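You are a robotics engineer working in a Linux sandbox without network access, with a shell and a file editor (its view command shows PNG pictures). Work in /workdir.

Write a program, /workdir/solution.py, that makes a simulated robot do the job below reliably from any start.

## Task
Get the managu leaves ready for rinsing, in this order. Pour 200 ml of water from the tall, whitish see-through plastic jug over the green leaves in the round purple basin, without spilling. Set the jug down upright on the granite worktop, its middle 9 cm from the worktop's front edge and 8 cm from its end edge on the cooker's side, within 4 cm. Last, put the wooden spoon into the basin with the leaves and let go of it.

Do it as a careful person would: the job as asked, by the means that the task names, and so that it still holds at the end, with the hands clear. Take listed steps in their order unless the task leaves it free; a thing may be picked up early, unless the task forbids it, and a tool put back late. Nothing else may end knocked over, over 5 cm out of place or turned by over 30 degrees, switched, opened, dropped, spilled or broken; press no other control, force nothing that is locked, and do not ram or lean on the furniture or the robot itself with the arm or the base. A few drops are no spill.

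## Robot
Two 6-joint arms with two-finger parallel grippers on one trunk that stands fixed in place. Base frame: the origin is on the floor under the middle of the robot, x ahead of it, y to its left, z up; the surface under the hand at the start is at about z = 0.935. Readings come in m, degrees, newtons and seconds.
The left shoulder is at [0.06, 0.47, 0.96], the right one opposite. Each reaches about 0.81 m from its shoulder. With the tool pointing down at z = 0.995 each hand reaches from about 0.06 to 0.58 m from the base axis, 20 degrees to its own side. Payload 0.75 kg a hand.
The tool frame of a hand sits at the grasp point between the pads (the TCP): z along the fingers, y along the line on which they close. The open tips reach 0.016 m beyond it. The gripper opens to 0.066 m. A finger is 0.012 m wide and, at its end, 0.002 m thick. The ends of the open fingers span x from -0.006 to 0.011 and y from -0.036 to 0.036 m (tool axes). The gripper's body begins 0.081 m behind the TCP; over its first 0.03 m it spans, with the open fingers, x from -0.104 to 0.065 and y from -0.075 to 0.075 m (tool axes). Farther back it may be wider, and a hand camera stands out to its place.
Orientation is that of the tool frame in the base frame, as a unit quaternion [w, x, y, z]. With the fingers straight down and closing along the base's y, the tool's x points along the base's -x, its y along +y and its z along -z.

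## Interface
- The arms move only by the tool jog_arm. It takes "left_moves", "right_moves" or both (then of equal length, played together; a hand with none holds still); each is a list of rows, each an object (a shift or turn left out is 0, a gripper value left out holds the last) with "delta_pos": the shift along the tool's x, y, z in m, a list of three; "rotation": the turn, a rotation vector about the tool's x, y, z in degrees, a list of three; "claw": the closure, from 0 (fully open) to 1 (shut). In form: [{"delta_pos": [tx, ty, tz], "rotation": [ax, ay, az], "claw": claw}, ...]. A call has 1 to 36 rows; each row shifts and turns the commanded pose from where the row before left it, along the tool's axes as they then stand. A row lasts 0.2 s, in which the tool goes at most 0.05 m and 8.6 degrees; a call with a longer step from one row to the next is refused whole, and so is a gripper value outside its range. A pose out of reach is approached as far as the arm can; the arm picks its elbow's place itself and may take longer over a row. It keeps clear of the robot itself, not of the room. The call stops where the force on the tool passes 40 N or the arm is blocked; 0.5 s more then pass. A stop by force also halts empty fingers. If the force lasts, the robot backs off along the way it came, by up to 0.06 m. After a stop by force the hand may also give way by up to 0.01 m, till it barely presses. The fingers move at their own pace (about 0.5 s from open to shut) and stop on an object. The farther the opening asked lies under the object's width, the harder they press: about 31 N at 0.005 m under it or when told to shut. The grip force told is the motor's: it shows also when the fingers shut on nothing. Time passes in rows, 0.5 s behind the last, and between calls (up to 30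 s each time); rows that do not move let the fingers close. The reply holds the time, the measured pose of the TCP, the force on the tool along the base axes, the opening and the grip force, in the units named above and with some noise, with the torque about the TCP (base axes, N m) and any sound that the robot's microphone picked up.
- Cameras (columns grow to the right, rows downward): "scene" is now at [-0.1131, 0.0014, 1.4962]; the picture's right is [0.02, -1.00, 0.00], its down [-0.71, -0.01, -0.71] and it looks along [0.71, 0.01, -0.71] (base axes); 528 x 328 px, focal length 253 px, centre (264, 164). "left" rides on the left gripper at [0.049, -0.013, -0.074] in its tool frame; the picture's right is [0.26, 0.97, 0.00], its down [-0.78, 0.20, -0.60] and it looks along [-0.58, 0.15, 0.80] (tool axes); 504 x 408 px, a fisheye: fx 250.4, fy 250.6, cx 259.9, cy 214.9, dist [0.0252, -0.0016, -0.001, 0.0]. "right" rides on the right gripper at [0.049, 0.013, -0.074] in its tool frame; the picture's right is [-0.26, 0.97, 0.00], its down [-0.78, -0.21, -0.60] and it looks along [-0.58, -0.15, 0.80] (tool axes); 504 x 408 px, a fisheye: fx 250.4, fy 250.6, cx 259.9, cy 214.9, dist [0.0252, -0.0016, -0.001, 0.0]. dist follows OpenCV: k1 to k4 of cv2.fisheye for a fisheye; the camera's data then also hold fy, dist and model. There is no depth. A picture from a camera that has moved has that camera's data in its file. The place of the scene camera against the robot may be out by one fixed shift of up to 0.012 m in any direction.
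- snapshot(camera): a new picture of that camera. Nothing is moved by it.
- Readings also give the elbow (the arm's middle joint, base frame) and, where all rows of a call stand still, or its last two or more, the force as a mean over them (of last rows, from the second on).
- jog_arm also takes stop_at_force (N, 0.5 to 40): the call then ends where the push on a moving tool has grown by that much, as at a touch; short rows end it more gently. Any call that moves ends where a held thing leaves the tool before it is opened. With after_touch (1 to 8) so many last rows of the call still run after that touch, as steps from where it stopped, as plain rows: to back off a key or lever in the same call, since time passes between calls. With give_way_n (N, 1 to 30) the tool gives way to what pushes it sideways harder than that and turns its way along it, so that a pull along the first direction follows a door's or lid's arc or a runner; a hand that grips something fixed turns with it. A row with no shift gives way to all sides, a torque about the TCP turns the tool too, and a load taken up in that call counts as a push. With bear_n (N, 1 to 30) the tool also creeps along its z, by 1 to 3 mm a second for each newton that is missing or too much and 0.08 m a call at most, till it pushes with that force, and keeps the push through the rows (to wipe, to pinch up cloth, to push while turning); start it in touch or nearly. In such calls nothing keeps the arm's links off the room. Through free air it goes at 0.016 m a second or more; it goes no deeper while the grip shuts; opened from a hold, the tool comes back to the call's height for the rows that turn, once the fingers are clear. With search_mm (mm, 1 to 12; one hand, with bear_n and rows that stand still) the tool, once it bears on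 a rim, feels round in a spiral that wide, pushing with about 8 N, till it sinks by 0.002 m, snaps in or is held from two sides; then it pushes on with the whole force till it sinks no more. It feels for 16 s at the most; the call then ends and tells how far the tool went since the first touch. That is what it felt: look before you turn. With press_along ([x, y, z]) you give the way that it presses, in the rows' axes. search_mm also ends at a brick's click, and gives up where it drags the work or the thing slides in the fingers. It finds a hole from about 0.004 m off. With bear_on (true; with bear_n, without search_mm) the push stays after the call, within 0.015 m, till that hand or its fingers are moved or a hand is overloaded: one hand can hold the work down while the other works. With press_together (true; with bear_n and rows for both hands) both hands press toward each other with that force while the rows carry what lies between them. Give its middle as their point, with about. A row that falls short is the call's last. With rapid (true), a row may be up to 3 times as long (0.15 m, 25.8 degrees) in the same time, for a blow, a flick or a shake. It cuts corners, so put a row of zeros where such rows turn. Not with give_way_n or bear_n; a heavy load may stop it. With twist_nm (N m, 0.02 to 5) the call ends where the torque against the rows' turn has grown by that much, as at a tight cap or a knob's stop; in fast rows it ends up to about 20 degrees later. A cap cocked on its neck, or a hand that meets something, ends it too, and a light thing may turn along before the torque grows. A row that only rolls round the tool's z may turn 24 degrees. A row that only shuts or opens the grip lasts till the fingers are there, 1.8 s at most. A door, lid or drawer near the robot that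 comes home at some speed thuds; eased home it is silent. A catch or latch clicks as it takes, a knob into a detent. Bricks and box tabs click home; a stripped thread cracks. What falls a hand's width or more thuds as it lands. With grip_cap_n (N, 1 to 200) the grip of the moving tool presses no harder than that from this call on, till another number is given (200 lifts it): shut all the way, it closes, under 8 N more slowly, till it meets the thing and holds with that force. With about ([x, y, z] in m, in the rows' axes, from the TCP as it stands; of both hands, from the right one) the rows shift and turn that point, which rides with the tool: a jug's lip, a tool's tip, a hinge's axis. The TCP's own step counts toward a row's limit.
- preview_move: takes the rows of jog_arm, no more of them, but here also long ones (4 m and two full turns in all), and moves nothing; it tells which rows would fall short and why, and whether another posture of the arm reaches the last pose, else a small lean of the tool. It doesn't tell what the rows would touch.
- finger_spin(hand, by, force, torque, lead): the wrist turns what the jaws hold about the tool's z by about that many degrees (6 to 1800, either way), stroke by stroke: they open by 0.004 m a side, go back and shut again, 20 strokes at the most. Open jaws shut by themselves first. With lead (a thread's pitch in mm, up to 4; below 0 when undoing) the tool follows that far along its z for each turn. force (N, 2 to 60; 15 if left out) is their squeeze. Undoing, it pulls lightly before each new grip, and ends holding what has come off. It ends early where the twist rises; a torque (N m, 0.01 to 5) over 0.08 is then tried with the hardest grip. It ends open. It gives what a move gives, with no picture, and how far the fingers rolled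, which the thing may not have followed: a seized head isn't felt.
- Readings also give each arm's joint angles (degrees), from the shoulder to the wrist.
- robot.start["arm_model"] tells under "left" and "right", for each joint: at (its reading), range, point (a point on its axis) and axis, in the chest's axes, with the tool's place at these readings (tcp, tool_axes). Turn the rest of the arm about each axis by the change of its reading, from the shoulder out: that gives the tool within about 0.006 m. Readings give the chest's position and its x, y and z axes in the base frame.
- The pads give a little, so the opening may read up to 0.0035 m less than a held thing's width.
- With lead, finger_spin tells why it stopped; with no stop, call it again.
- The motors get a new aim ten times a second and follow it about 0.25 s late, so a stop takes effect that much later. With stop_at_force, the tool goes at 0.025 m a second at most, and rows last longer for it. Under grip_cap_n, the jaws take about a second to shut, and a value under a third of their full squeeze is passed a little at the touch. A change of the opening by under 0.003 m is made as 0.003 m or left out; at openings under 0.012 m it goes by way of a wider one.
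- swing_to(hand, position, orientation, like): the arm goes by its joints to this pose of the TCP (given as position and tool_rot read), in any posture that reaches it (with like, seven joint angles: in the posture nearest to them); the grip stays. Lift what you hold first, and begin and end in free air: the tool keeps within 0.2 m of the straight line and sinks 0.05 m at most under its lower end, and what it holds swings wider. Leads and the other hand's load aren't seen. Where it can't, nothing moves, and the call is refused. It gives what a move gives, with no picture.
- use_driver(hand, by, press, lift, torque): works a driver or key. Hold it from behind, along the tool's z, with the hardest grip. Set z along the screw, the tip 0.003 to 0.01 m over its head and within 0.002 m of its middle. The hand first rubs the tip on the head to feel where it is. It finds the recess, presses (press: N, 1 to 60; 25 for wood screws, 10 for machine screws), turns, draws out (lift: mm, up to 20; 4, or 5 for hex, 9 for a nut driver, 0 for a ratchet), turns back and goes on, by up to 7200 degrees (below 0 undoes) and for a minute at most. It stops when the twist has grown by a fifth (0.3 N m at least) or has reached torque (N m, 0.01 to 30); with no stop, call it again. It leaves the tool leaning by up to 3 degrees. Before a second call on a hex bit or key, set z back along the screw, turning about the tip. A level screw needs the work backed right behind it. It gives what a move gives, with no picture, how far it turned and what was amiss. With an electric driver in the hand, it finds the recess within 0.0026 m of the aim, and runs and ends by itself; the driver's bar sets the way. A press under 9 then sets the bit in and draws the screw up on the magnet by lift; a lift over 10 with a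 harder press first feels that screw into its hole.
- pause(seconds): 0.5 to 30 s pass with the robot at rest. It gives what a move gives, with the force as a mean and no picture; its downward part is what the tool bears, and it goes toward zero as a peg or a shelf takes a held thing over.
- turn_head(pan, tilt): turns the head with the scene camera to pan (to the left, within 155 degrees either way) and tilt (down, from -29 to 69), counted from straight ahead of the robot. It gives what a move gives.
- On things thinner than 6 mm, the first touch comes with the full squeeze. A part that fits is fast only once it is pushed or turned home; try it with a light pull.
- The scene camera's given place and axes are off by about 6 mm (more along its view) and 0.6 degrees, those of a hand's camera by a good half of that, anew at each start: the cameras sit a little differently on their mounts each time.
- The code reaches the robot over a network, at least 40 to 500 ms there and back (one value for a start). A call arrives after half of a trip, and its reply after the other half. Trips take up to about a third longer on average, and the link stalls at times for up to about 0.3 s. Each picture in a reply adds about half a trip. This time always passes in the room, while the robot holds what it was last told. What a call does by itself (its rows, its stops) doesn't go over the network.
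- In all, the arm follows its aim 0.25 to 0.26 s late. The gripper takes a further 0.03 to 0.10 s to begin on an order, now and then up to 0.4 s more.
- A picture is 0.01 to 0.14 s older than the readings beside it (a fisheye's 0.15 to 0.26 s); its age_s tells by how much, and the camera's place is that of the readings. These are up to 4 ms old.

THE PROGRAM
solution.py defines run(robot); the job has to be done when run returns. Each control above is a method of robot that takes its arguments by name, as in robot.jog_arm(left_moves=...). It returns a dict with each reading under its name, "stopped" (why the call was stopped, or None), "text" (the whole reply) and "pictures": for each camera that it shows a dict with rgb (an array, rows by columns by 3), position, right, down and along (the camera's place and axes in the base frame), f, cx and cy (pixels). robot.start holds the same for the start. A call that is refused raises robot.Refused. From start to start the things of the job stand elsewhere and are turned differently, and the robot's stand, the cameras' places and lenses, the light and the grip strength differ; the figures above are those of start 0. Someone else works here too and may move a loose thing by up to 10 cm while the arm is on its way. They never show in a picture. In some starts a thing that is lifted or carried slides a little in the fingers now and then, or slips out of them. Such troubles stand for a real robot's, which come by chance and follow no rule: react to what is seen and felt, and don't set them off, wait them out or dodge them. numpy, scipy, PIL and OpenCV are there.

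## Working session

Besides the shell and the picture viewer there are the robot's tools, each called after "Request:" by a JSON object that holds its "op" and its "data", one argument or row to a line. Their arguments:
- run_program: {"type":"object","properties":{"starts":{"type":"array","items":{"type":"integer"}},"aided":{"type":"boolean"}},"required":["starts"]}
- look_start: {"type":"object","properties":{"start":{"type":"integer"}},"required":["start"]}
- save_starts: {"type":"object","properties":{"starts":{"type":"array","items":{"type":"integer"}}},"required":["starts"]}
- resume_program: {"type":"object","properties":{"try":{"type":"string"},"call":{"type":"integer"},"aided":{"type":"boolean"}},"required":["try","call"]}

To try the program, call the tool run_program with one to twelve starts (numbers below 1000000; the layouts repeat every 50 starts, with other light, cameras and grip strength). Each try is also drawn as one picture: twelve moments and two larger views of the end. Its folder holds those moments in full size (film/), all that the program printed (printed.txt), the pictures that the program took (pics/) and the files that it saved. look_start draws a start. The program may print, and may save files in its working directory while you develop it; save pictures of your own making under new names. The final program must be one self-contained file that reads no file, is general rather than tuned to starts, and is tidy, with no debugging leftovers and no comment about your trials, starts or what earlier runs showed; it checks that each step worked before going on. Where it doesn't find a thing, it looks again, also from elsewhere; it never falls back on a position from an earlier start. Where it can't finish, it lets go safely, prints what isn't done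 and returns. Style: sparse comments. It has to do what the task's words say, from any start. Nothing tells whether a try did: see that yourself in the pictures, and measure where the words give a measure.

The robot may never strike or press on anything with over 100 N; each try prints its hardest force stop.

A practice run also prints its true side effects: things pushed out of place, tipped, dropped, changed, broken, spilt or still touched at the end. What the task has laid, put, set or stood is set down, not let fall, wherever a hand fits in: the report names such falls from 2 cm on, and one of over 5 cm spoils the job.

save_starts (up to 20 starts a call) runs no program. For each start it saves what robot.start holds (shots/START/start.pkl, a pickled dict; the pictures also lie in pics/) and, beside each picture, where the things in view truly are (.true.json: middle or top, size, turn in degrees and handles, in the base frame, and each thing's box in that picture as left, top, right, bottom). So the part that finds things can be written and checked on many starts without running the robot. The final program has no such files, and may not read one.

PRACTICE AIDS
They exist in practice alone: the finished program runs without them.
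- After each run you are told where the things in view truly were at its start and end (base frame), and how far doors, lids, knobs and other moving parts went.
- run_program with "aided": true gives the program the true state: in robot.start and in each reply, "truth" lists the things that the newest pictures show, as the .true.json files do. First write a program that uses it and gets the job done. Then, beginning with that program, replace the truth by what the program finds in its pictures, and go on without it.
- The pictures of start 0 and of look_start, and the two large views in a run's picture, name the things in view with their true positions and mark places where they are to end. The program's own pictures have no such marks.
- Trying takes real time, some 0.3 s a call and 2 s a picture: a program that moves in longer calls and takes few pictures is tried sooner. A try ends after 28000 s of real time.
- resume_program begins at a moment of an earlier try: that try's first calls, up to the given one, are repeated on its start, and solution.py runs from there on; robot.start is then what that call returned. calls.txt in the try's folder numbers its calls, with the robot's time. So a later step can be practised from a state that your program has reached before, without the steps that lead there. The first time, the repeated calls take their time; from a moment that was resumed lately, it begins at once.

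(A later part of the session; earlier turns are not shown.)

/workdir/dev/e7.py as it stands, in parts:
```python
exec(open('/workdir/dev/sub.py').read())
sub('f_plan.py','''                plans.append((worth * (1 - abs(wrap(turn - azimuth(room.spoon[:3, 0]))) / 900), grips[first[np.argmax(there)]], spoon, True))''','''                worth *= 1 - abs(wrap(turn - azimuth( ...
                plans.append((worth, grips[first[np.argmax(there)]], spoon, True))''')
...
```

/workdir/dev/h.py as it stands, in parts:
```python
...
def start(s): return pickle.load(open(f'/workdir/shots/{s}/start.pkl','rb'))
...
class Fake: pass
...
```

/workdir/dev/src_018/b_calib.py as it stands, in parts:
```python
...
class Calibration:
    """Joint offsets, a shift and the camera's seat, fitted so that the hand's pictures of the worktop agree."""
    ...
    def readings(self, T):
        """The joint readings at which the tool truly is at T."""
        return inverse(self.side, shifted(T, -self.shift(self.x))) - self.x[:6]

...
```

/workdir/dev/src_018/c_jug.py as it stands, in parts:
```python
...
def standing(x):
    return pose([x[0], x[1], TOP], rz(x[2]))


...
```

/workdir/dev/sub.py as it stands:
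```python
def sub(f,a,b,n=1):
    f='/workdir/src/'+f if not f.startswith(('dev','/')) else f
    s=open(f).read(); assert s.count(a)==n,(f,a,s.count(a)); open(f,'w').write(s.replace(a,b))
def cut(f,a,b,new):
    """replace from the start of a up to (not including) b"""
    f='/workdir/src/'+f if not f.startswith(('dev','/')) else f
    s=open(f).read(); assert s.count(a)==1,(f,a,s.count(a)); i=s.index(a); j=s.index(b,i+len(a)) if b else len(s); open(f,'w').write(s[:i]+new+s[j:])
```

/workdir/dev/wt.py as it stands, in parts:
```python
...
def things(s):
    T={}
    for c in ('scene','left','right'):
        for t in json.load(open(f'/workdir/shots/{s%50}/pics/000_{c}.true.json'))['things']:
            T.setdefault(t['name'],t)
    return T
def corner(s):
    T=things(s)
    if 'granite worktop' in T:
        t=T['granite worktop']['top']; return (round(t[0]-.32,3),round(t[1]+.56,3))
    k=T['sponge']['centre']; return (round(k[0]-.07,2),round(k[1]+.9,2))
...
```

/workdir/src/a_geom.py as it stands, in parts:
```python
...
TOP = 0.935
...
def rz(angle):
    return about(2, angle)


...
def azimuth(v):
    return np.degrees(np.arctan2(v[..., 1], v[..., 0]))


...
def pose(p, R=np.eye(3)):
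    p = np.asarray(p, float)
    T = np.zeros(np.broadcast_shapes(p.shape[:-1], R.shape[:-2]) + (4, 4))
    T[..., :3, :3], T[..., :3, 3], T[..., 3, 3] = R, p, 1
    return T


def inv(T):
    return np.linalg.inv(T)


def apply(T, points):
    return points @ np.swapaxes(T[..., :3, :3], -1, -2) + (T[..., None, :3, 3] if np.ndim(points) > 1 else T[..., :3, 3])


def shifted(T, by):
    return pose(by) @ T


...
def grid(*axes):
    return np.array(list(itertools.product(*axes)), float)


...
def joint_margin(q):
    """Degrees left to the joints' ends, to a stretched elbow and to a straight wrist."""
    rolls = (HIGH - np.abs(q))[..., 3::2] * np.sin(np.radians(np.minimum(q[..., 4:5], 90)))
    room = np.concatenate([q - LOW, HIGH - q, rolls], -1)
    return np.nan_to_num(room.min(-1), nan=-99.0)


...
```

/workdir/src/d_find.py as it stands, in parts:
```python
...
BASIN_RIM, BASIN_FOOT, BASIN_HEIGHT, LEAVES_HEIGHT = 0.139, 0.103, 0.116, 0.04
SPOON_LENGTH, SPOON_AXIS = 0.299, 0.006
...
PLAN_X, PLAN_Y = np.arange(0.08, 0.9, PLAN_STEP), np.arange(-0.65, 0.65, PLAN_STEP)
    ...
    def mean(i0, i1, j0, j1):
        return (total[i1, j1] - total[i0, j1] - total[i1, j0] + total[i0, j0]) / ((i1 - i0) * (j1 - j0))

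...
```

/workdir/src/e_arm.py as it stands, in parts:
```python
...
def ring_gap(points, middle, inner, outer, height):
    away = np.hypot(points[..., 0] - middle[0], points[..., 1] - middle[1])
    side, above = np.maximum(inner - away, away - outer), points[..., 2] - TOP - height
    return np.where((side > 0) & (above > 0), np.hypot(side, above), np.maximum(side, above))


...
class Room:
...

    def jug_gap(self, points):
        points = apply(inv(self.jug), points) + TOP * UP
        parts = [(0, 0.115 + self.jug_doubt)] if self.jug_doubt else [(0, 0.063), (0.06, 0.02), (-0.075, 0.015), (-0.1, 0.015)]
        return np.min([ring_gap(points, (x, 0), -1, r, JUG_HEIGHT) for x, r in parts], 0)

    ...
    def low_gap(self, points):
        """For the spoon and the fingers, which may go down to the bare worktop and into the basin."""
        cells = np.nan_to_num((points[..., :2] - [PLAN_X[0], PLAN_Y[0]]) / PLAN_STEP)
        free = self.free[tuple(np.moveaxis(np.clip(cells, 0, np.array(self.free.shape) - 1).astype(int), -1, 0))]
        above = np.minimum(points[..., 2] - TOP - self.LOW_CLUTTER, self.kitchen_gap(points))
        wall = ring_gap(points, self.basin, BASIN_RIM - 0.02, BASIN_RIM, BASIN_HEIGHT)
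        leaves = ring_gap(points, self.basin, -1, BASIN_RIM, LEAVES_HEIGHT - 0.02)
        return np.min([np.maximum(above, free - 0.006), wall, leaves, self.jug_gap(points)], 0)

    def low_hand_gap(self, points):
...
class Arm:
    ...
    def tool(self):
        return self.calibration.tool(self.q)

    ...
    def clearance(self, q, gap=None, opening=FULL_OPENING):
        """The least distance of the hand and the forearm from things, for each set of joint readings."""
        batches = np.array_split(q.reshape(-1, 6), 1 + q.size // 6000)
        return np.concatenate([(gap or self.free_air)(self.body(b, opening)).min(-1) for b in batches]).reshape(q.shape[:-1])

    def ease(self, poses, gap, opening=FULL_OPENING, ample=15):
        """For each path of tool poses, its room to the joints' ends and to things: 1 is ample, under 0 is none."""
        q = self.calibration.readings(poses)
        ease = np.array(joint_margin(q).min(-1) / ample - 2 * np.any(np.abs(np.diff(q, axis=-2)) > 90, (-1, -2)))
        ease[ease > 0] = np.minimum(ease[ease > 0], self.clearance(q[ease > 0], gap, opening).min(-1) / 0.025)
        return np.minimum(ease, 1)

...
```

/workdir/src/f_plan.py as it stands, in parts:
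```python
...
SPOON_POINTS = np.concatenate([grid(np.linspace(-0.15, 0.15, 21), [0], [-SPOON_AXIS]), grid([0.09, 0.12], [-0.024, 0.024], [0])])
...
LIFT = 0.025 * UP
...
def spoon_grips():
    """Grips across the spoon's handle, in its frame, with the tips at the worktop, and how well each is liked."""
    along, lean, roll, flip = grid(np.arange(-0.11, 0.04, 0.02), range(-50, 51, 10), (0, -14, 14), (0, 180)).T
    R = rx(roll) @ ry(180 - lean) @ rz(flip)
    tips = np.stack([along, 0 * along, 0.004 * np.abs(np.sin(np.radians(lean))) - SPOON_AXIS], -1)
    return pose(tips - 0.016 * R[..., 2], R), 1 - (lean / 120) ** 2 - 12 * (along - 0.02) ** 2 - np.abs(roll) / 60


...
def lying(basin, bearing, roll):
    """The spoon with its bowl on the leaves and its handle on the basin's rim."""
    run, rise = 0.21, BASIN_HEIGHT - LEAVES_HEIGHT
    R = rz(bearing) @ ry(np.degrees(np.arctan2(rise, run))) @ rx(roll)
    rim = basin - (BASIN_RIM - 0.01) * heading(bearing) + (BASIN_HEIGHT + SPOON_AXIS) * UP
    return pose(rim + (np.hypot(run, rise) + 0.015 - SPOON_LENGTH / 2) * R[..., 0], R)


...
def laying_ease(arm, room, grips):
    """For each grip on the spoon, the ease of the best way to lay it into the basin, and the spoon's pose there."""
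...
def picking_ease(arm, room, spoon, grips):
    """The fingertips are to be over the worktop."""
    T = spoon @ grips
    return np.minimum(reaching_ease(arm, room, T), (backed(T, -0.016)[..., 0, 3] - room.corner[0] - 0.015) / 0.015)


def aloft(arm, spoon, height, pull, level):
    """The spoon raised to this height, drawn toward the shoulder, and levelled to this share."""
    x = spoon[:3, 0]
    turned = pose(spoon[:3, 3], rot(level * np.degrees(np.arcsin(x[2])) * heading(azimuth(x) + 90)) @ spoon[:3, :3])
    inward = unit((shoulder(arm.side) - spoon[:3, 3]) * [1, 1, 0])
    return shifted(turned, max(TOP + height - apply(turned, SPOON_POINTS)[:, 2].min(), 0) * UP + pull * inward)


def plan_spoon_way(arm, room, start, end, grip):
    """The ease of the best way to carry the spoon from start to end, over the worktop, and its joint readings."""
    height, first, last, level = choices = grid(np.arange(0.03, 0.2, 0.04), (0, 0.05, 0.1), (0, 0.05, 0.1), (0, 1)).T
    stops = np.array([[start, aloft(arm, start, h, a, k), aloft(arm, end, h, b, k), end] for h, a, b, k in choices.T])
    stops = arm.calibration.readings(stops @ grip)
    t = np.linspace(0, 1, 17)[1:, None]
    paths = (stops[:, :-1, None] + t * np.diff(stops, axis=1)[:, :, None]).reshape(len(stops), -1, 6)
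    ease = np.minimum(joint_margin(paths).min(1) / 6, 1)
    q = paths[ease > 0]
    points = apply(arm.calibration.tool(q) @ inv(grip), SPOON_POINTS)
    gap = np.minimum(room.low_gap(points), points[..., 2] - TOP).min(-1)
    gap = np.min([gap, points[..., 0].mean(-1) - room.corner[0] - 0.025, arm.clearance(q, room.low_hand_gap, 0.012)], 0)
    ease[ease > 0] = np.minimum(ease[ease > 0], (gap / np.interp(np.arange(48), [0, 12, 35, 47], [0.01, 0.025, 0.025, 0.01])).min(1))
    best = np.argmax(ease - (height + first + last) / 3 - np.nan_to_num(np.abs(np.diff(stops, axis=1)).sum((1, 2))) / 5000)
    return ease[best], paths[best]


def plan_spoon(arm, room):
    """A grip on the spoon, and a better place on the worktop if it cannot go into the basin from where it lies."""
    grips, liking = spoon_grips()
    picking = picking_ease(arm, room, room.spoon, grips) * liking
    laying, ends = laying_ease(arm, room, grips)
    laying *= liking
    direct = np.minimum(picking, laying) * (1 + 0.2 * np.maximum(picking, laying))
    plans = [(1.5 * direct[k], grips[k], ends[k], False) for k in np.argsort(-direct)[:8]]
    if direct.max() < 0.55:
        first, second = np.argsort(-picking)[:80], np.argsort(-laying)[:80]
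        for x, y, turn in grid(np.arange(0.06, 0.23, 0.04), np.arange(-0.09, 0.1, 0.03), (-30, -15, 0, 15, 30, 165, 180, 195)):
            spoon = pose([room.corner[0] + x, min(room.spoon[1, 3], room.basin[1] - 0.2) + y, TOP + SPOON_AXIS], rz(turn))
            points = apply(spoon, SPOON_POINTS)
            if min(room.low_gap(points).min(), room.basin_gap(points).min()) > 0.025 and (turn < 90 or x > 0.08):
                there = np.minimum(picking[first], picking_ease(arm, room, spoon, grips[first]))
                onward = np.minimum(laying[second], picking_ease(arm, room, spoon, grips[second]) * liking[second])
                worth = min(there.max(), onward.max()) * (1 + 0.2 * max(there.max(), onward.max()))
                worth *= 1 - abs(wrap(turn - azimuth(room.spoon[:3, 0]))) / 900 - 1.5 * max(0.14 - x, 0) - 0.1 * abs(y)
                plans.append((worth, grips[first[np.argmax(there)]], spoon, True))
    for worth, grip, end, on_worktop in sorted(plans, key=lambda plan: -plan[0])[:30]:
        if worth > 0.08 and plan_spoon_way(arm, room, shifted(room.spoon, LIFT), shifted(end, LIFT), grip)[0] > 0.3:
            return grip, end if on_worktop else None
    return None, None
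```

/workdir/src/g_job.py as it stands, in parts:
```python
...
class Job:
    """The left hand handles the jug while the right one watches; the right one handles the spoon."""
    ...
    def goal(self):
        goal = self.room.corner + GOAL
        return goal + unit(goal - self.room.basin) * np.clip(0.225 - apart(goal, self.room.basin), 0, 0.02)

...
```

```bash
cd /workdir; cat dev/slips.py; python3 dev/slips.py $(ls runs | grep -E '^0(16|18|19|20)_'); for s in 6 9 15; do echo == $s; cut -c1-150 runs/021_start$s/printed.txt | head -24; done
```

```text
exec(open('/workdir/dev/h.py').read())
for run in sys.argv[1:]:
    L=log(run); grab=None
    for i,(n,kw,d) in enumerate(L):
        if n!='jog_arm': continue
        for side,name in (('right','wooden spoon'),('left','plastic jug')):
            rows=kw.get(side+'_moves')
            if not rows: continue
            t=[t for t in d.get('truth',[]) or [] if t['name']==name]
            if rows[-1].get('claw')==1: grab=(i,d['clock'],np.array(d[side+'_position']),d[side+'_opening'],d[side+'_grasp_force'],t and t[0]['centre']); print(run,'grab',side,i,'op %.4f F %.0f'%grab[3:5])
            if d.get('stopped') and 'left the tool' in d['stopped']:
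                t=[t for t in L[i+1][2].get('truth',[]) or [] if t['name']==name]
                print('   SLIP',i,'dt %.1f'%(d['clock']-grab[1]),'moved',(np.array(d[side+'_position'])-grab[2]).round(3),'lands',t and ((np.array(t[0]['centre'])-grab[5]).round(3),t[0]['yaw'],t[0]['tilt']))
    del L
016_start1 grab left 53 op 0.0126 F 33
016_start1 grab left 77 op 0.0125 F 33
016_start1 grab right 166 op 0.0099 F 33
016_start2 grab left 50 op 0.0038 F 20
016_start2 grab left 85 op 0.0125 F 20
016_start2 grab right 180 op 0.0099 F 20
   SLIP 181 dt 2.1 moved [-0.001 -0.001  0.012] lands (array([ 0.   , -0.001,  0.   ]), 180.0, 0)
016_start2 grab right 208 op 0.0118 F 20
   SLIP 212 dt 12.9 moved [-0.333  0.177  0.23 ] lands (array([-0.103,  0.002,  0.   ]), -38.0, 13)
016_start2 grab right 236 op 0.0118 F 20
   SLIP 240 dt 10.9 moved [0.001 0.098 0.177] lands (array([-0.222,  0.017, -0.935]), -157.0, 13)
016_start2 grab right 277 op 0.0000 F 16
016_start9 grab left 50 op 0.0130 F 28
016_start9 grab right 145 op 0.0097 F 28
018_start12 grab left 50 op 0.0125 F 32
018_start12 grab right 152 op 0.0110 F 32
018_start12 grab right 187 op 0.0104 F 32
018_start16 grab left 49 op 0.0130 F 29
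018_start16 grab left 109 op 0.0128 F 29
018_start16 grab right 188 op 0.0110 F 29
018_start16 grab right 221 op 0.0104 F 29
018_start2 grab left 49 op 0.0038 F 20
018_start2 grab left 80 op 0.0125 F 20
018_start2 grab left 112 op 0.0122 F 20
018_start2 grab left 141 op 0.0122 F 20
018_start2 grab left 169 op 0.0122 F 20
018_start2 grab right 259 op 0.0000 F 16
018_start2 grab right 285 op 0.0103 F 20
   SLIP 288 dt 6.9 moved [0.046 0.026 0.123] lands (array([0.035, 0.016, 0.   ]), -180.0, 0)
018_start2 grab right 335 op 0.0103 F 20
018_start30 grab left 48 op 0.0151 F 33
018_start30 grab right 198 op 0.0095 F 33
   SLIP 199 dt 2.4 moved [ 0.001 -0.002  0.003] lands (array([-0.001,  0.003,  0.   ]), -173.0, 0)
018_start30 grab right 236 op 0.0092 F 33
   SLIP 237 dt 2.5 moved [-0.005  0.006  0.004] lands (array([-0.005,  0.005,  0.   ]), -174.0, 13)
018_start30 grab right 277 op 0.0098 F 33
018_start35 grab left 52 op 0.0130 F 23
018_start35 grab right 156 op 0.0107 F 23
018_start8 grab left 54 op 0.0045 F 22
018_start8 grab left 90 op 0.0131 F 22
018_start8 grab right 187 op 0.0109 F 22
019_start16 grab right 53 op 0.0110 F 29
   SLIP 56 dt 5.6 moved [-0.071 -0.041  0.159] lands (array([-0.014, -0.021,  0.   ]), 176.0, 13)
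019_start16 grab right 83 op 0.0110 F 30
019_start16 grab right 115 op 0.0101 F 29
019_start2 grab right 55 op 0.0114 F 20
019_start2 grab right 89 op 0.0114 F 20
019_start20 grab right 54 op 0.0099 F 33
   SLIP 55 dt 2.3 moved [-0.003 -0.001  0.019] lands (array([-0.003, -0.002,  0.   ]), -175.0, 13)
019_start20 grab right 82 op 0.0099 F 34
   SLIP 85 dt 4.3 moved [-0.004  0.003  0.021] lands (array([-0.002,  0.002,  0.   ]), -175.0, 13)
019_start20 grab right 113 op 0.0099 F 33
019_start30 grab right 67 op 0.0095 F 33
   SLIP 70 dt 5.4 moved [-0.088 -0.027  0.068] lands (array([-0.062,  0.025, -0.003]), 180.0, 172)
019_start30 grab right 102 op 0.0098 F 32
019_start30 grab right 151 op 0.0098 F 33
019_start35 grab right 52 op 0.0105 F 23
019_start35 grab right 86 op 0.0105 F 23
== 6
[24 50] find_jug (0.5465 0.2878 0.9364 y-89.7 t0.1) need0 true(0.550 0.290 0.935 y-89 t0) water 320
[27 56] look_round corner [0.288 0.392] L [ 4. -1. -1.] R [ 0. -0. -1.  1.]
[42 85] find_spoon (0.5713 -0.2262 0.9410 y-4.4 t0.0) off [ 1. -6. -2.] tilt 0
[42 85] plan_spoon (a-0.01 l30 r0 f1) None
[59 129] NOTE heard thud
[59 129] test drop at 32
Setback: test.
[66 142] wood_in_basin 37.2 cm2
[76 161] find_spoon (0.4127 0.0486 1.0273 y-29.1 t20.7) off [-1. -9. -1.] tilt 28
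[76 161] plan_spoon None None
Setback: the spoon is out of reach.
[79 170] wood_in_basin 36.7 cm2
[89 189] find_spoon (0.4093 0.0381 1.0376 y-25.4 t24.2) off [  1. -20.  10.] tilt 27
[89 189] plan_spoon None None
Setback: the spoon is out of reach.
[92 199] wood_in_basin 36.6 cm2
[103 224] find_spoon (0.4132 0.0490 1.0249 y-29.3 t20.5) off [-1. -8. -2.] tilt 27
[103 224] plan_spoon None None
Setback: the spoon is out of reach.
[106 236] wood_in_basin 36.6 cm2
[116 265] find_spoon (0.4111 0.0422 1.0330 y-26.2 t23.7) off [  1. -15.   6.] tilt 27
[116 265] plan_spoon None None
Setback: the spoon is out of reach.
[119 280] wood_in_basin 37.0 cm2
== 9
[24 46] find_jug (0.4758 0.2385 0.9380 y-123.4 t0.2) need0 true(0.473 0.239 0.935 y-124 t0) water None
[28 58] look_round corner [0.3   0.336] L [-4. -1. -3.] R [-0. -1.  2. -1.]
[43 89] plan_spoon (a0.03 l10 r0 f0) None
[60 136] test drop at 30
Setback: test.
[68 152] lay_spoon b144 roll -15
[71 153] wood_in_basin 37.0 cm2
Done: about 0 ml poured, the jug at its place, the spoon in the basin.
[71 153] end cpu 25.745
== 15
[24 54] find_jug (0.4588 0.3085 0.9405 y-0.5 t0.2) need0 true(0.464 0.306 0.935 y0 t0) water 315
[28 61] find_jug (0.4585 0.3076 0.9412 y-0.6 t0.4) need0 true(0.464 0.306 0.935 y0 t0) water 315
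[33 72] look_round corner [0.288 0.396] L [4. 4. 2.] R [ 1. -0. -1.  0.]
[48 108] plan_spoon (a-0.03 l40 r0 f0) None
[62 146] NOTE heard thud
[62 146] test drop at 27
Setback: test.
[80 182] plan_spoon None None
Setback: the spoon is out of reach.
[98 234] plan_spoon None None
Setback: the spoon is out of reach.
[112 284] plan_spoon (a-0.01 l50 r0 f1) None
[133 344] lay_spoon b24 roll 0
[136 345] wood_in_basin 33.3 cm2
Done: about 0 ml poured, the jug at its place, the spoon in the basin.
[136 345] end cpu 80.459Traceback (most recent call last):
  File "/workdir/dev/slips.py", line 3, in <module>
    L=log(run); grab=None
  File "<string>", line 23, in log
FileNotFoundError: [Errno 2] No such file or directory: '/workdir/runs/020_start16/log.pkl'
```

View /workdir/runs/021_start6/film.png

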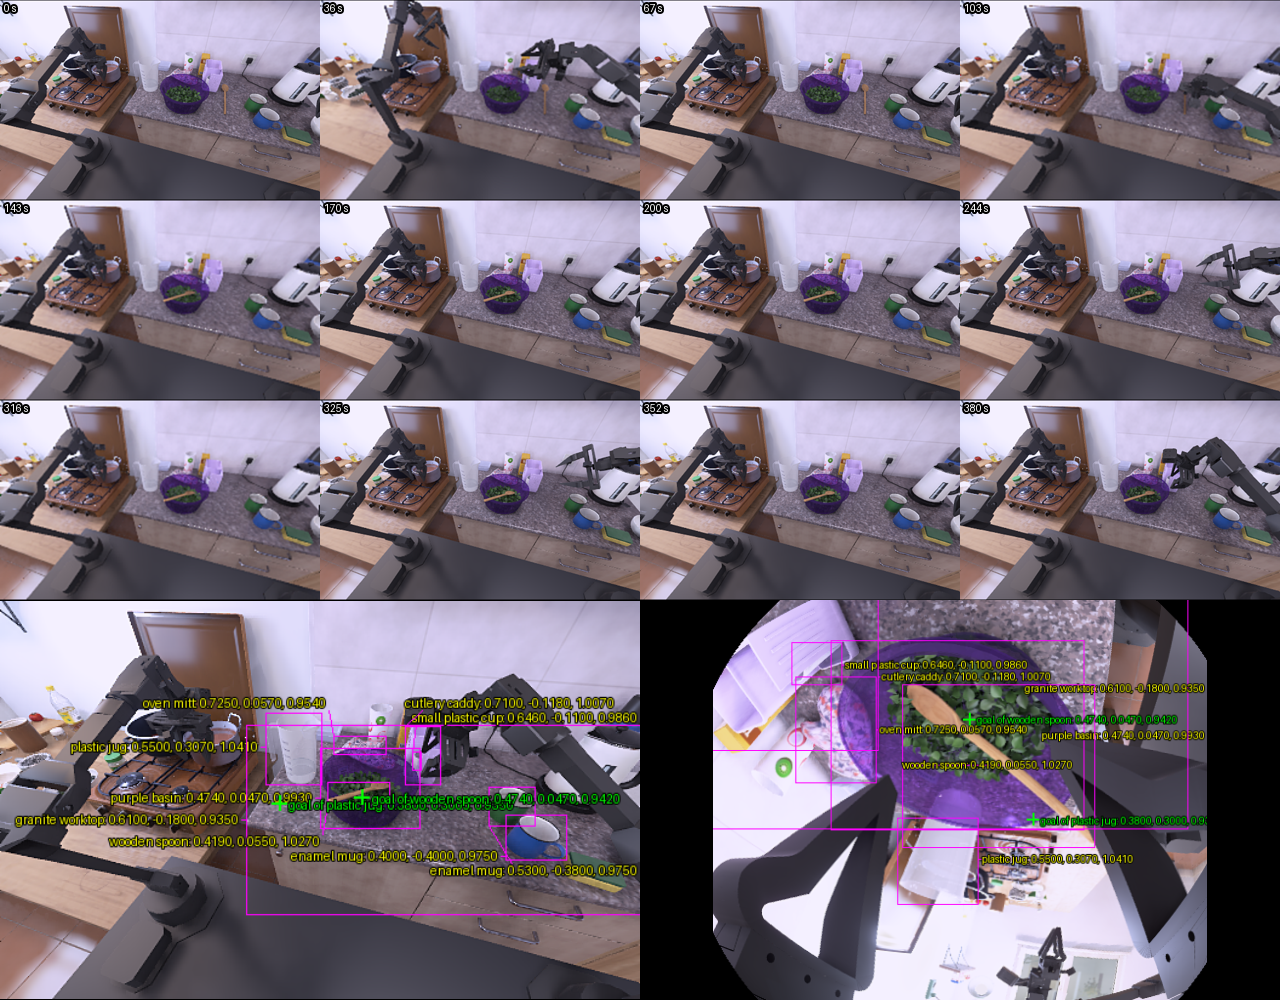

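```bash
cd /workdir; cat dev/moved.py; for r in $(ls runs | grep -E '^0(16|18|19|21)_'); do echo == $r; python3 dev/moved.py $r 2>&1 | cut -c1-170 | head -8; done
```

```text
exec(open('/workdir/dev/h.py').read())
L=log(sys.argv[1]); last={}
for i,(n,kw,d) in enumerate(L):
    c={}
    for t in d.get('truth',[]) or []:
        if t['name'] in('wooden spoon','plastic jug') or 'centre' not in t: continue
        p=np.array(t['centre']); key=min((k for k in last if k[0]==t['name'] and np.linalg.norm(last[k][0]-p)<(.06 if 'mug' in k[0] else 1)),default=(t['name'],i,len(last)))
        if key in last and (np.linalg.norm(last[key][0]-p)>.0015 or abs(wrap(last[key][1]-t.get('yaw',0)))>1.5): print(i,'(seen %d)'%last[key][2],t['name'],p-last[key][0],t.get('yaw',0)-last[key][1],'at',p[:2])
        last[key]=(p,t.get('yaw',0),i)
== 016_start1
== 016_start2
239 (seen 238) purple basin [0.008 0.013 0.   ] -2.0 at [ 0.432 -0.034]
== 016_start9
== 018_start12
== 018_start16
236 (seen 235) enamel mug [-0.002 -0.005  0.   ] 2.0 at [ 0.398 -0.405]
== 018_start2
256 (seen 255) enamel mug [-0.001  0.002  0.003] 0.0 at [ 0.529 -0.377]
257 (seen 256) enamel mug [0.    0.003 0.002] 1.0 at [ 0.529 -0.374]
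258 (seen 257) enamel mug [-0.001 -0.001  0.001] 0.0 at [ 0.528 -0.375]
260 (seen 259) enamel mug [ 0.002 -0.006 -0.005] -1.0 at [ 0.53  -0.381]
== 018_start30
139 (seen 138) enamel mug [0.001 0.002 0.002] 0.0 at [ 0.451 -0.448]
140 (seen 139) enamel mug [0.    0.002 0.002] 0.0 at [ 0.451 -0.446]
141 (seen 140) enamel mug [0.001 0.001 0.001] -1.0 at [ 0.452 -0.445]
143 (seen 142) enamel mug [0.002 0.001 0.001] 0.0 at [ 0.454 -0.444]
145 (seen 144) enamel mug [-0.004 -0.003 -0.006] -4.0 at [ 0.449 -0.447]
166 (seen 165) enamel mug [0.003 0.003 0.005] 1.0 at [ 0.452 -0.444]
170 (seen 169) enamel mug [-0.004 -0.004 -0.006] 0.0 at [ 0.448 -0.448]
196 (seen 195) enamel mug [-0.001  0.003  0.003] 0.0 at [ 0.579 -0.427]
== 018_start35
161 (seen 160) purple basin [-0.001 -0.002  0.   ] 360.0 at [0.472 0.094]
163 (seen 162) purple basin [-0.002 -0.002  0.   ] 0.0 at [0.47  0.092]
166 (seen 165) purple basin [ 0.021 -0.064  0.   ] -2.0 at [0.491 0.028]
== 018_start8
195 (seen 194) purple basin [-0.002 -0.002  0.   ] -360.0 at [0.522 0.044]
== 019_start16
== 019_start2
== 019_start20
== 019_start30
== 019_start35
== 021_start11
== 021_start15
== 021_start21
== 021_start6
== 021_start9
```

```bash
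cd /workdir; cp -r src dev/src_021; cat > /tmp/e.py <<'E'
exec(open('/workdir/dev/sub.py').read())
sub('e_arm.py','''    def jug_gap(self, points):''','''    def wall_gap(self, points):
        """To the basin's flaring wall, from either side."""
        x, y, z = np.moveaxis(points - self.basin, -1, 0)
        out, flare, height = np.hypot(x, y) - BASIN_FOOT, BASIN_RIM - BASIN_FOOT - 0.008, BASIN_HEIGHT - 0.008
        share = np.clip((out * flare + z * height) / (flare ** 2 + height ** 2), 0, 1)
        return np.hypot(out - share * flare, z - share * height) - 0.009

    def jug_gap(self, points):''')
sub('e_arm.py','''        wall = ring_gap(points, self.basin, BASIN_RIM - 0.02, BASIN_RIM, BASIN_HEIGHT)
        leaves = ring_gap(points, self.basin, -1, BASIN_RIM, LEAVES_HEIGHT - 0.02)
        return np.min([np.maximum(above, free - 0.006), wall, leaves, self.jug_gap(points)], 0)
''','''        leaves = ring_gap(points, self.basin, -1, BASIN_FOOT, LEAVES_HEIGHT - 0.02)
        return np.min([np.maximum(above, free - 0.006), self.wall_gap(points), leaves, self.jug_gap(points)], 0)
''')
sub('f_plan.py','''    ease[ease > 0] = np.minimum(ease[ease > 0], (gap / np.interp(np.arange(48), [0, 12, 35, 47], [0.01, 0.025, 0.025, 0.01])).min(1))
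''','''    gap += np.maximum(0.005 - room.wall_gap(apply(start, SPOON_POINTS)).min(), 0) * np.interp(np.arange(48), [0, 15], [1, 0])
    ease[ease > 0] = np.minimum(ease[ease > 0], (gap / np.interp(np.arange(48), [0, 12, 35, 47], [0.01, 0.025, 0.025, 0.01])).min(1))
''')
E
python3 /tmp/e.py
cat > dev/dropf.py <<'E'
exec(open('/workdir/dev/h.py').read())
def gs(g): return '(a%.2f l%d r%d f%d)'%(g[0,3]+.016*g[0,2],round(np.degrees(np.arcsin(g[0,2]))),round(np.degrees(np.arcsin(g[1,2]))),g[0,0]>0)
def setup(s,rng):
    r=Fake(); r.start=start(s); job=Job(r); room=job.room; T=things(s)
    for A in (job.left,job.right): A.calibration.x[:6]=rng.normal(size=6)*Calibration.SPREAD[:6]*[0,0,0,1,1,1]*.8
    room.corner=np.array([*corner(s),TOP]); room.basin=np.array([*T['purple basin']['centre'][:2],TOP]); room.jug=standing([*job.goal()[:2],-80]); room.jug_doubt=0
    sp=T['wooden spoon']; room.spoon=pose([*sp['centre'][:2],TOP+SPOON_AXIS],rz(sp['yaw']))
    X,Y=np.meshgrid(PLAN_X,PLAN_Y,indexing='ij'); X=X-room.corner[0]; Y=Y-room.corner[1]
    room.free=np.maximum(np.min([np.hypot(X-a,Y-b)-.046 for a,b in ((.11,-.78),(.24,-.76),(.07,-.9),(.07,-.85),(.2,-.82),(.356,-.49),(.38,-.5),(.45,-.5),(.42,-.35),(.35,-.82),(.45,-.8))],0),0)
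    return job,room
def dropped(room,rng,kind):
    yaw=rng.choice([0,180])+rng.normal()*25
    if kind=='flat':
        while 1:
            sp=pose([room.corner[0]+rng.uniform(.06,.26),room.basin[1]-rng.uniform(.1,.2),TOP+SPOON_AXIS],rz(yaw))
            P=apply(sp,SPOON_POINTS)
            if np.linalg.norm((P-room.basin)[:,:2],axis=1).min()>.108 and room.low_gap(P).min()>-.012 and room.wall_gap(P).min()<.04: return sp
            yaw=rng.choice([0,180])+rng.normal()*25
    b=rng.uniform(0,360); sp=lying(room.basin+np.append(rng.normal(size=2)*.012,0),b,0)
    return sp if rng.random()<.8 else sp@pose(np.zeros(3),rz(180))
if __name__=='__main__':
  rng=np.random.default_rng(int(sys.argv[1]))
  for s in map(int,sys.argv[3].split(',')):
    job,room=setup(s,rng); room.spoon=dropped(room,rng,sys.argv[2]); t0=time.time()
    msg='%d rel(%.2f %.2f) y%d pitch%d wall %.3f:'%(s,*(room.spoon[:3,3]-room.basin)[:2],azimuth(room.spoon[:3,0]),np.degrees(np.arcsin(room.spoon[2,0])),room.wall_gap(apply(room.spoon,SPOON_POINTS)).min())
    for A in (job.right,job.left):
        g,to=plan_spoon(A,room); grips,lk=spoon_grips()
        msg+=' '+A.side[0]+(' NONE(pick %.2f)'%picking_ease(A,room,room.spoon,grips).max() if g is None else gs(g)+' pick %.2f'%picking_ease(A,room,room.spoon,g[None])[0]+(' shift' if to is not None else ''))
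        if g is not None or sys.argv[2]=='flat': break
    print(msg,'%.0fs'%(time.time()-t0),flush=True)
E
(python3 dev/dropf.py 0 flat 0,1,2,3,4,5,6,7,8,9,10,11,12,13,14,15,16,17,18,19 > /tmp/f.txt &) ; python3 dev/dropf.py 0 in 0,1,2,3,4,5,6,7,8,9,10,11,12,13,14,15,16,17,18,19; sleep 20; cat /tmp/f.txt
```

```text
0 rel(-0.00 0.04) y-97 pitch-19 wall 0.001: r NONE(pick -0.09) l(a-0.03 l20 r13 f0) pick 1.00 19s
1 rel(0.03 -0.02) y140 pitch-19 wall 0.001: r(a0.03 l10 r-14 f0) pick 1.00 7s
2 rel(-0.02 0.02) y119 pitch19 wall -0.005: r(a-0.03 l0 r-14 f1) pick 0.58 7s
3 rel(0.00 -0.04) y71 pitch-19 wall -0.004: r(a0.01 l30 r0 f1) pick 1.00 8s
4 rel(0.02 0.05) y-103 pitch-19 wall -0.003: r(a0.03 l0 r14 f0) pick 0.23 8s
5 rel(-0.04 0.01) y-27 pitch-19 wall 0.000: r NONE(pick -1.00) l(a0.01 l40 r0 f1) pick 1.00 10s
6 rel(0.05 -0.01) y154 pitch-19 wall -0.000: r NONE(pick -1.00) l NONE(pick 0.59) 14s
7 rel(0.04 -0.06) y-47 pitch19 wall -0.005: r(a0.01 l0 r14 f1) pick 0.79 9s
8 rel(-0.05 -0.03) y45 pitch-19 wall -0.005: r(a-0.11 l40 r0 f0) pick 1.00 2s
9 rel(-0.02 0.04) y136 pitch19 wall 0.000: r(a0.03 l-10 r-14 f1) pick 1.00 shift 10s
10 rel(0.02 -0.01) y-171 pitch-19 wall -0.002: r(a0.03 l10 r-14 f0) pick 1.00 6s
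11 rel(0.02 -0.04) y139 pitch-19 wall 0.000: r NONE(pick -0.12) l NONE(pick -0.02) 10s
12 rel(0.04 -0.03) y114 pitch-19 wall -0.000: r NONE(pick -1.00) l(a0.03 l0 r0 f0) pick 0.64 8s
13 rel(0.04 0.03) y55 pitch19 wall 0.000: r NONE(pick 0.40) l NONE(pick 1.00) 14s
14 rel(0.02 -0.04) y130 pitch-19 wall -0.000: r(a0.01 l10 r0 f1) pick 1.00 8s
15 rel(-0.01 0.03) y91 pitch19 wall -0.006: r NONE(pick 0.24) l NONE(pick 1.00) 13s
16 rel(-0.01 0.04) y-63 pitch-19 wall 0.001: r(a0.03 l0 r14 f0) pick 0.49 6s
17 rel(-0.00 -0.06) y68 pitch-19 wall -0.003: r(a0.01 l20 r0 f1) pick 1.00 8s
18 rel(-0.01 0.03) y-75 pitch-19 wall -0.009: r NONE(pick 0.20) l(a-0.01 l30 r0 f0) pick 1.00 18s
19 rel(0.01 0.06) y70 pitch19 wall -0.002: r(a-0.11 l0 r0 f1) pick 0.33 4s
0 rel(0.06 -0.12) y-5 pitch0 wall -0.000: r NONE(pick -0.12) 7s
1 rel(0.06 -0.17) y168 pitch0 wall 0.016: r(a-0.05 l10 r-14 f0) pick 0.61 10s
2 rel(0.10 -0.12) y-173 pitch0 wall -0.004: r NONE(pick -0.03) 9s
3 rel(0.02 -0.17) y167 pitch0 wall 0.027: r(a-0.05 l30 r-12 f0) pick 0.99 9s
4 rel(0.01 -0.15) y1 pitch0 wall 0.040: r(a-0.11 l50 r0 f0) pick 1.00 5s
5 rel(-0.03 -0.12) y165 pitch0 wall 0.014: r NONE(pick -0.12) 5s
6 rel(0.06 -0.11) y5 pitch0 wall -0.000: r NONE(pick -0.01) 5s
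7 rel(0.02 -0.16) y26 pitch0 wall 0.013: r NONE(pick 1.00) 8s
8 rel(-0.06 -0.13) y-7 pitch0 wall 0.005: r(a-0.05 l50 r0 f0) pick 0.78 1s
9 rel(0.04 -0.16) y169 pitch0 wall 0.011: r(a-0.11 l-10 r-14 f1) pick 0.53 10s
10 rel(-0.03 -0.16) y14 pitch0 wall 0.010: r(a-0.05 l40 r0 f0) pick 1.00 9s
11 rel(0.05 -0.16) y158 pitch0 wall -0.003: r NONE(pick -0.12) 8s
12 rel(-0.03 -0.14) y171 pitch0 wall 0.031: r NONE(pick -0.12) 4s
13 rel(0.05 -0.18) y-24 pitch0 wall 0.025: r(a0.03 l-10 r14 f0) pick 0.85 shift 8s
14 rel(0.05 -0.11) y-161 pitch0 wall 0.008: r NONE(pick -0.00) 11s
15 rel(-0.02 -0.16) y0 pitch0 wall 0.039: r(a-0.11 l30 r0 f0) pick 1.00 2s
16 rel(-0.01 -0.13) y8 pitch0 wall 0.006: r(a-0.09 l40 r0 f0) pick 1.00 shift 6s
17 rel(0.04 -0.11) y8 pitch0 wall -0.000: r NONE(pick -0.04) 8s
18 rel(0.04 -0.16) y-129 pitch0 wall 0.019: r NONE(pick 1.00) 12s
19 rel(-0.08 -0.14) y-16 pitch0 wall 0.024: r(a-0.05 l50 r0 f1) pick 0.69 3s
```

```bash
cd /workdir; cat > /tmp/a.py <<'E'
__name__='x'
exec(open('/workdir/dev/dropf.py').read())
for kind,want in (('flat',(7,18)),('in',(6,13,15))):
  rng=np.random.default_rng(0)
  for s in range(20):
    job,room=setup(s,rng); room.spoon=dropped(room,rng,kind)
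    if s not in want: continue
    A=job.right if kind=='flat' else job.left
    P=apply(shifted(room.spoon,LIFT),SPOON_POINTS)
    print(kind,s,'spoon',room.spoon[:3,3]-room.corner,'gaps low %.3f wall %.3f'%(room.low_gap(P).min(),room.wall_gap(P).min()),'x margin %.3f'%(P[:,0].mean()-room.corner[0]-.025))
    grips,liking=spoon_grips(); p=picking_ease(A,room,room.spoon,grips); l,ends=laying_ease(A,room,grips)
    d=np.minimum(p,l)*liking
    for k in np.argsort(-d)[:3]: print('   ',gs(grips[k]),'pick %.2f lay %.2f b%d'%(p[k],l[k],azimuth(ends[k][:3,0])),'way %.2f'%plan_spoon_way(A,room,shifted(room.spoon,LIFT),shifted(ends[k],LIFT),grips[k])[0])
E
python3 /tmp/a.py
```

```text
flat 7 spoon [ 0.1339 -0.5853  0.006 ] gaps low 0.007 wall 0.007 x margin 0.124
    (a-0.11 l20 r0 f0) pick 1.00 lay 0.99 b36 way -0.12
    (a-0.11 l30 r0 f0) pick 1.00 lay 1.00 b24 way -0.24
    (a-0.11 l40 r0 f0) pick 0.90 lay 1.00 b24 way -0.36
flat 18 spoon [ 0.2244 -0.4915  0.006 ] gaps low 0.013 wall 0.013 x margin 0.189
    (a0.03 l-50 r-9 f0) pick 0.10 lay -0.00 b144 way -0.30
    (a0.03 l-40 r-11 f0) pick 0.06 lay -0.00 b144 way -4.83
    (a0.03 l-40 r11 f0) pick 0.10 lay -0.00 b144 way -0.30
in 6 spoon [ 0.2346 -0.3422  0.0918] gaps low 0.018 wall 0.018 x margin 0.197
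    (a0.03 l0 r0 f0) pick 0.59 lay 0.59 b119 way -0.27
    (a0.03 l0 r0 f1) pick 0.40 lay 0.39 b119 way 0.24
    (a0.03 l0 r14 f0) pick 0.40 lay 0.56 b119 way -0.04
in 13 spoon [ 0.1438 -0.3622  0.0918] gaps low 0.015 wall 0.015 x margin 0.129
    (a-0.09 l-30 r-12 f0) pick 0.12 lay -0.01 b119 way -0.02
    (a-0.07 l-30 r-12 f0) pick 0.36 lay -0.01 b132 way -0.02
    (a-0.05 l-30 r-12 f1) pick 0.48 lay -0.04 b-131 way 0.38
in 15 spoon [ 0.1551 -0.298   0.0918] gaps low 0.000 wall 0.000 x margin 0.130
    (a0.03 l-20 r-13 f1) pick 1.00 lay -0.00 b156 way -0.30
    (a0.01 l-50 r0 f1) pick 0.07 lay -0.00 b156 way -0.30
    (a0.03 l-30 r0 f1) pick 0.55 lay -0.00 b156 way -0.02
```

```bash
cd /workdir; cat > /tmp/e.py <<'E'
exec(open('/workdir/dev/sub.py').read())
cut('f_plan.py','def plan_spoon_way(','def plan_spoon(','''def plan_spoon_way(arm, room, start, end, grip):
    """The ease of the best way to carry the spoon from start to end, over the worktop, and its joint readings."""
    choices = grid(np.arange(0.03, 0.2, 0.04), (0, 0.05, 0.1), (0, 0.05, 0.1), (0, 1))
    stops = np.array([[start, aloft(arm, start, h, a, k), aloft(arm, end, h, b, k), end] for h, a, b, k in choices])
    stops = arm.calibration.readings(stops @ grip)
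    t, chance = np.linspace(0, 1, 17)[1:, None], np.random.default_rng(0)
    wanted = np.interp(np.arange(48), [0, 12, 35, 47], [0.01, 0.025, 0.025, 0.01])
    spare = np.maximum(0.008 - room.wall_gap(apply(np.array([start, end]), SPOON_POINTS)).min(1), 0)
    spare = np.interp(np.arange(48), [0, 12, 35, 47], [spare[0], 0, 0, spare[1]])
    for _ in range(5):
        paths = (stops[:, :-1, None] + t * np.diff(stops, axis=1)[:, :, None]).reshape(len(stops), -1, 6)
        ease = np.minimum(joint_margin(paths).min(1) / 6, 1)
        free = ease > 0
        points = apply(arm.calibration.tool(paths[free]) @ inv(grip), SPOON_POINTS)
        gap = np.min([room.low_gap(points).min(-1) + spare, points[..., 2].min(-1) - TOP,
                      points[..., 0].mean(-1) - room.corner[0] - 0.025, arm.clearance(paths[free], room.low_hand_gap, 0.012)], 0)
        ease[free] = np.minimum(ease[free], (gap / wanted).min(1))
        worth = np.where(free, ease, -9)
        worth[free] -= np.linalg.norm(np.diff(points[:, :, ::10], axis=1), axis=-1).sum(1).mean(1) / 4
        order = np.argsort(-worth + np.nan_to_num(np.abs(np.diff(stops, axis=1)).sum((1, 2))) / 5000)
        if not -1.5 < ease[order[0]] < 0.7:
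            break
        stops = np.repeat(stops[order[:4]], 16, 0)
        stops[:, 1:3] += chance.normal(size=(64, 2, 6)) * 0.25 * (np.arange(64) % 16)[:, None, None]
    return ease[order[0]], paths[order[0]]


''')
sub('f_plan.py','range(-50, 51, 10), (0, -14, 14), (0, 180)).T','range(-50, 51, 10), range(-28, 29, 14), (0, 180)).T')
sub('f_plan.py','''    if direct.max() < 0.55:
''','''    if room.in_basin(room.spoon):
        plans += [(0.5 * picking[k], grips[k], room.spoon, False) for k in np.argsort(-picking)[:3]]
    elif direct.max() < 0.55:
''')
sub('e_arm.py','''    def jug_gap(self, points):''','''    def in_basin(self, spoon):
        return np.linalg.norm((spoon[:3, 3] - self.basin)[:2]) < 0.085 and spoon[2, 3] < TOP + BASIN_HEIGHT - 0.01

    def jug_gap(self, points):''')
E
python3 /tmp/e.py
(python3 dev/dropf.py 0 flat 0,1,2,3,4,5,6,7,8,9,10,11,12,13,14,15,16,17,18,19 > /tmp/f.txt &) ; python3 dev/dropf.py 0 in 0,1,2,3,4,5,6,7,8,9,10,11,12,13,14,15,16,17,18,19; sleep 60; cat /tmp/f.txt
```

```text
0 rel(-0.00 0.04) y-97 pitch-19 wall 0.001: r NONE(pick -0.09) l(a-0.03 l20 r13 f0) pick 1.00 12s
1 rel(0.03 -0.02) y140 pitch-19 wall 0.001: r(a0.01 l10 r-14 f0) pick 1.00 11s
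2 rel(-0.02 0.02) y119 pitch19 wall -0.005: r(a-0.03 l0 r-14 f1) pick 0.58 8s
3 rel(0.00 -0.04) y71 pitch-19 wall -0.004: r(a0.01 l30 r0 f1) pick 1.00 10s
4 rel(0.02 0.05) y-103 pitch-19 wall -0.003: r(a0.03 l0 r14 f0) pick 0.23 7s
5 rel(-0.04 0.01) y-27 pitch-19 wall 0.000: r NONE(pick -0.12) l(a0.01 l40 r0 f1) pick 1.00 8s
6 rel(0.05 -0.01) y154 pitch-19 wall -0.000: r NONE(pick -0.12) l(a0.03 l0 r0 f0) pick 0.59 10s
7 rel(0.04 -0.06) y-47 pitch19 wall -0.005: r(a0.01 l0 r14 f1) pick 0.79 9s
8 rel(-0.05 -0.03) y45 pitch-19 wall -0.005: r(a-0.11 l40 r0 f0) pick 1.00 2s
9 rel(-0.02 0.04) y136 pitch19 wall 0.000: r(a0.01 l0 r-14 f0) pick 0.59 10s
10 rel(0.02 -0.01) y-171 pitch-19 wall -0.002: r(a0.03 l10 r0 f0) pick 0.88 9s
11 rel(0.02 -0.04) y139 pitch-19 wall 0.000: r(a-0.01 l20 r-26 f0) pick 1.00 6s
12 rel(0.04 -0.03) y114 pitch-19 wall -0.000: r NONE(pick -1.00) l(a0.03 l0 r0 f0) pick 0.64 12s
13 rel(0.04 0.03) y55 pitch19 wall 0.000: r(a-0.03 l0 r0 f0) pick 0.40 8s
14 rel(0.02 -0.04) y130 pitch-19 wall -0.000: r(a0.01 l10 r0 f0) pick 1.00 16s
15 rel(-0.01 0.03) y91 pitch19 wall -0.006: r(a-0.05 l20 r0 f1) pick 0.07 6s
16 rel(-0.01 0.04) y-63 pitch-19 wall 0.001: r(a-0.01 l10 r28 f0) pick 0.78 9s
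17 rel(-0.00 -0.06) y68 pitch-19 wall -0.003: r(a0.01 l20 r0 f1) pick 1.00 14s
18 rel(-0.01 0.03) y-75 pitch-19 wall -0.009: r NONE(pick 0.20) l(a-0.01 l30 r0 f0) pick 1.00 16s
19 rel(0.01 0.06) y70 pitch19 wall -0.002: r(a-0.11 l0 r0 f1) pick 0.33 5s
0 rel(0.06 -0.12) y-5 pitch0 wall -0.000: r NONE(pick -0.12) 10s
1 rel(0.06 -0.17) y168 pitch0 wall 0.016: r(a-0.05 l10 r-14 f1) pick 0.61 13s
2 rel(0.10 -0.12) y-173 pitch0 wall -0.004: r(a-0.03 l0 r-28 f1) pick 0.21 14s
3 rel(0.02 -0.17) y167 pitch0 wall 0.027: r(a-0.05 l30 r-12 f0) pick 0.99 14s
4 rel(0.01 -0.15) y1 pitch0 wall 0.040: r(a-0.11 l50 r0 f1) pick 1.00 8s
5 rel(-0.03 -0.12) y165 pitch0 wall 0.014: r NONE(pick -0.04) 6s
6 rel(0.06 -0.11) y5 pitch0 wall -0.000: r NONE(pick -0.01) 5s
7 rel(0.02 -0.16) y26 pitch0 wall 0.013: r(a-0.11 l20 r0 f0) pick 1.00 9s
8 rel(-0.06 -0.13) y-7 pitch0 wall 0.005: r(a-0.05 l50 r0 f0) pick 0.78 2s
9 rel(0.04 -0.16) y169 pitch0 wall 0.011: r(a-0.03 l20 r-26 f1) pick 0.83 11s
10 rel(-0.03 -0.16) y14 pitch0 wall 0.010: r(a-0.05 l40 r0 f0) pick 1.00 9s
11 rel(0.05 -0.16) y158 pitch0 wall -0.003: r(a-0.01 l10 r-28 f1) pick 0.60 shift 6s
12 rel(-0.03 -0.14) y171 pitch0 wall 0.031: r NONE(pick -0.04) 5s
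13 rel(0.05 -0.18) y-24 pitch0 wall 0.025: r(a0.03 l-10 r14 f0) pick 0.85 shift 13s
14 rel(0.05 -0.11) y-161 pitch0 wall 0.008: r NONE(pick -0.00) 25s
15 rel(-0.02 -0.16) y0 pitch0 wall 0.039: r(a-0.11 l30 r0 f0) pick 1.00 6s
16 rel(-0.01 -0.13) y8 pitch0 wall 0.006: r(a-0.09 l40 r0 f0) pick 1.00 shift 15s
17 rel(0.04 -0.11) y8 pitch0 wall -0.000: r NONE(pick -0.01) 18s
18 rel(0.04 -0.16) y-129 pitch0 wall 0.019: r(a0.03 l-40 r0 f1) pick 0.93 shift 11s
19 rel(-0.08 -0.14) y-16 pitch0 wall 0.024: r(a-0.05 l50 r0 f1) pick 0.69 7s
```

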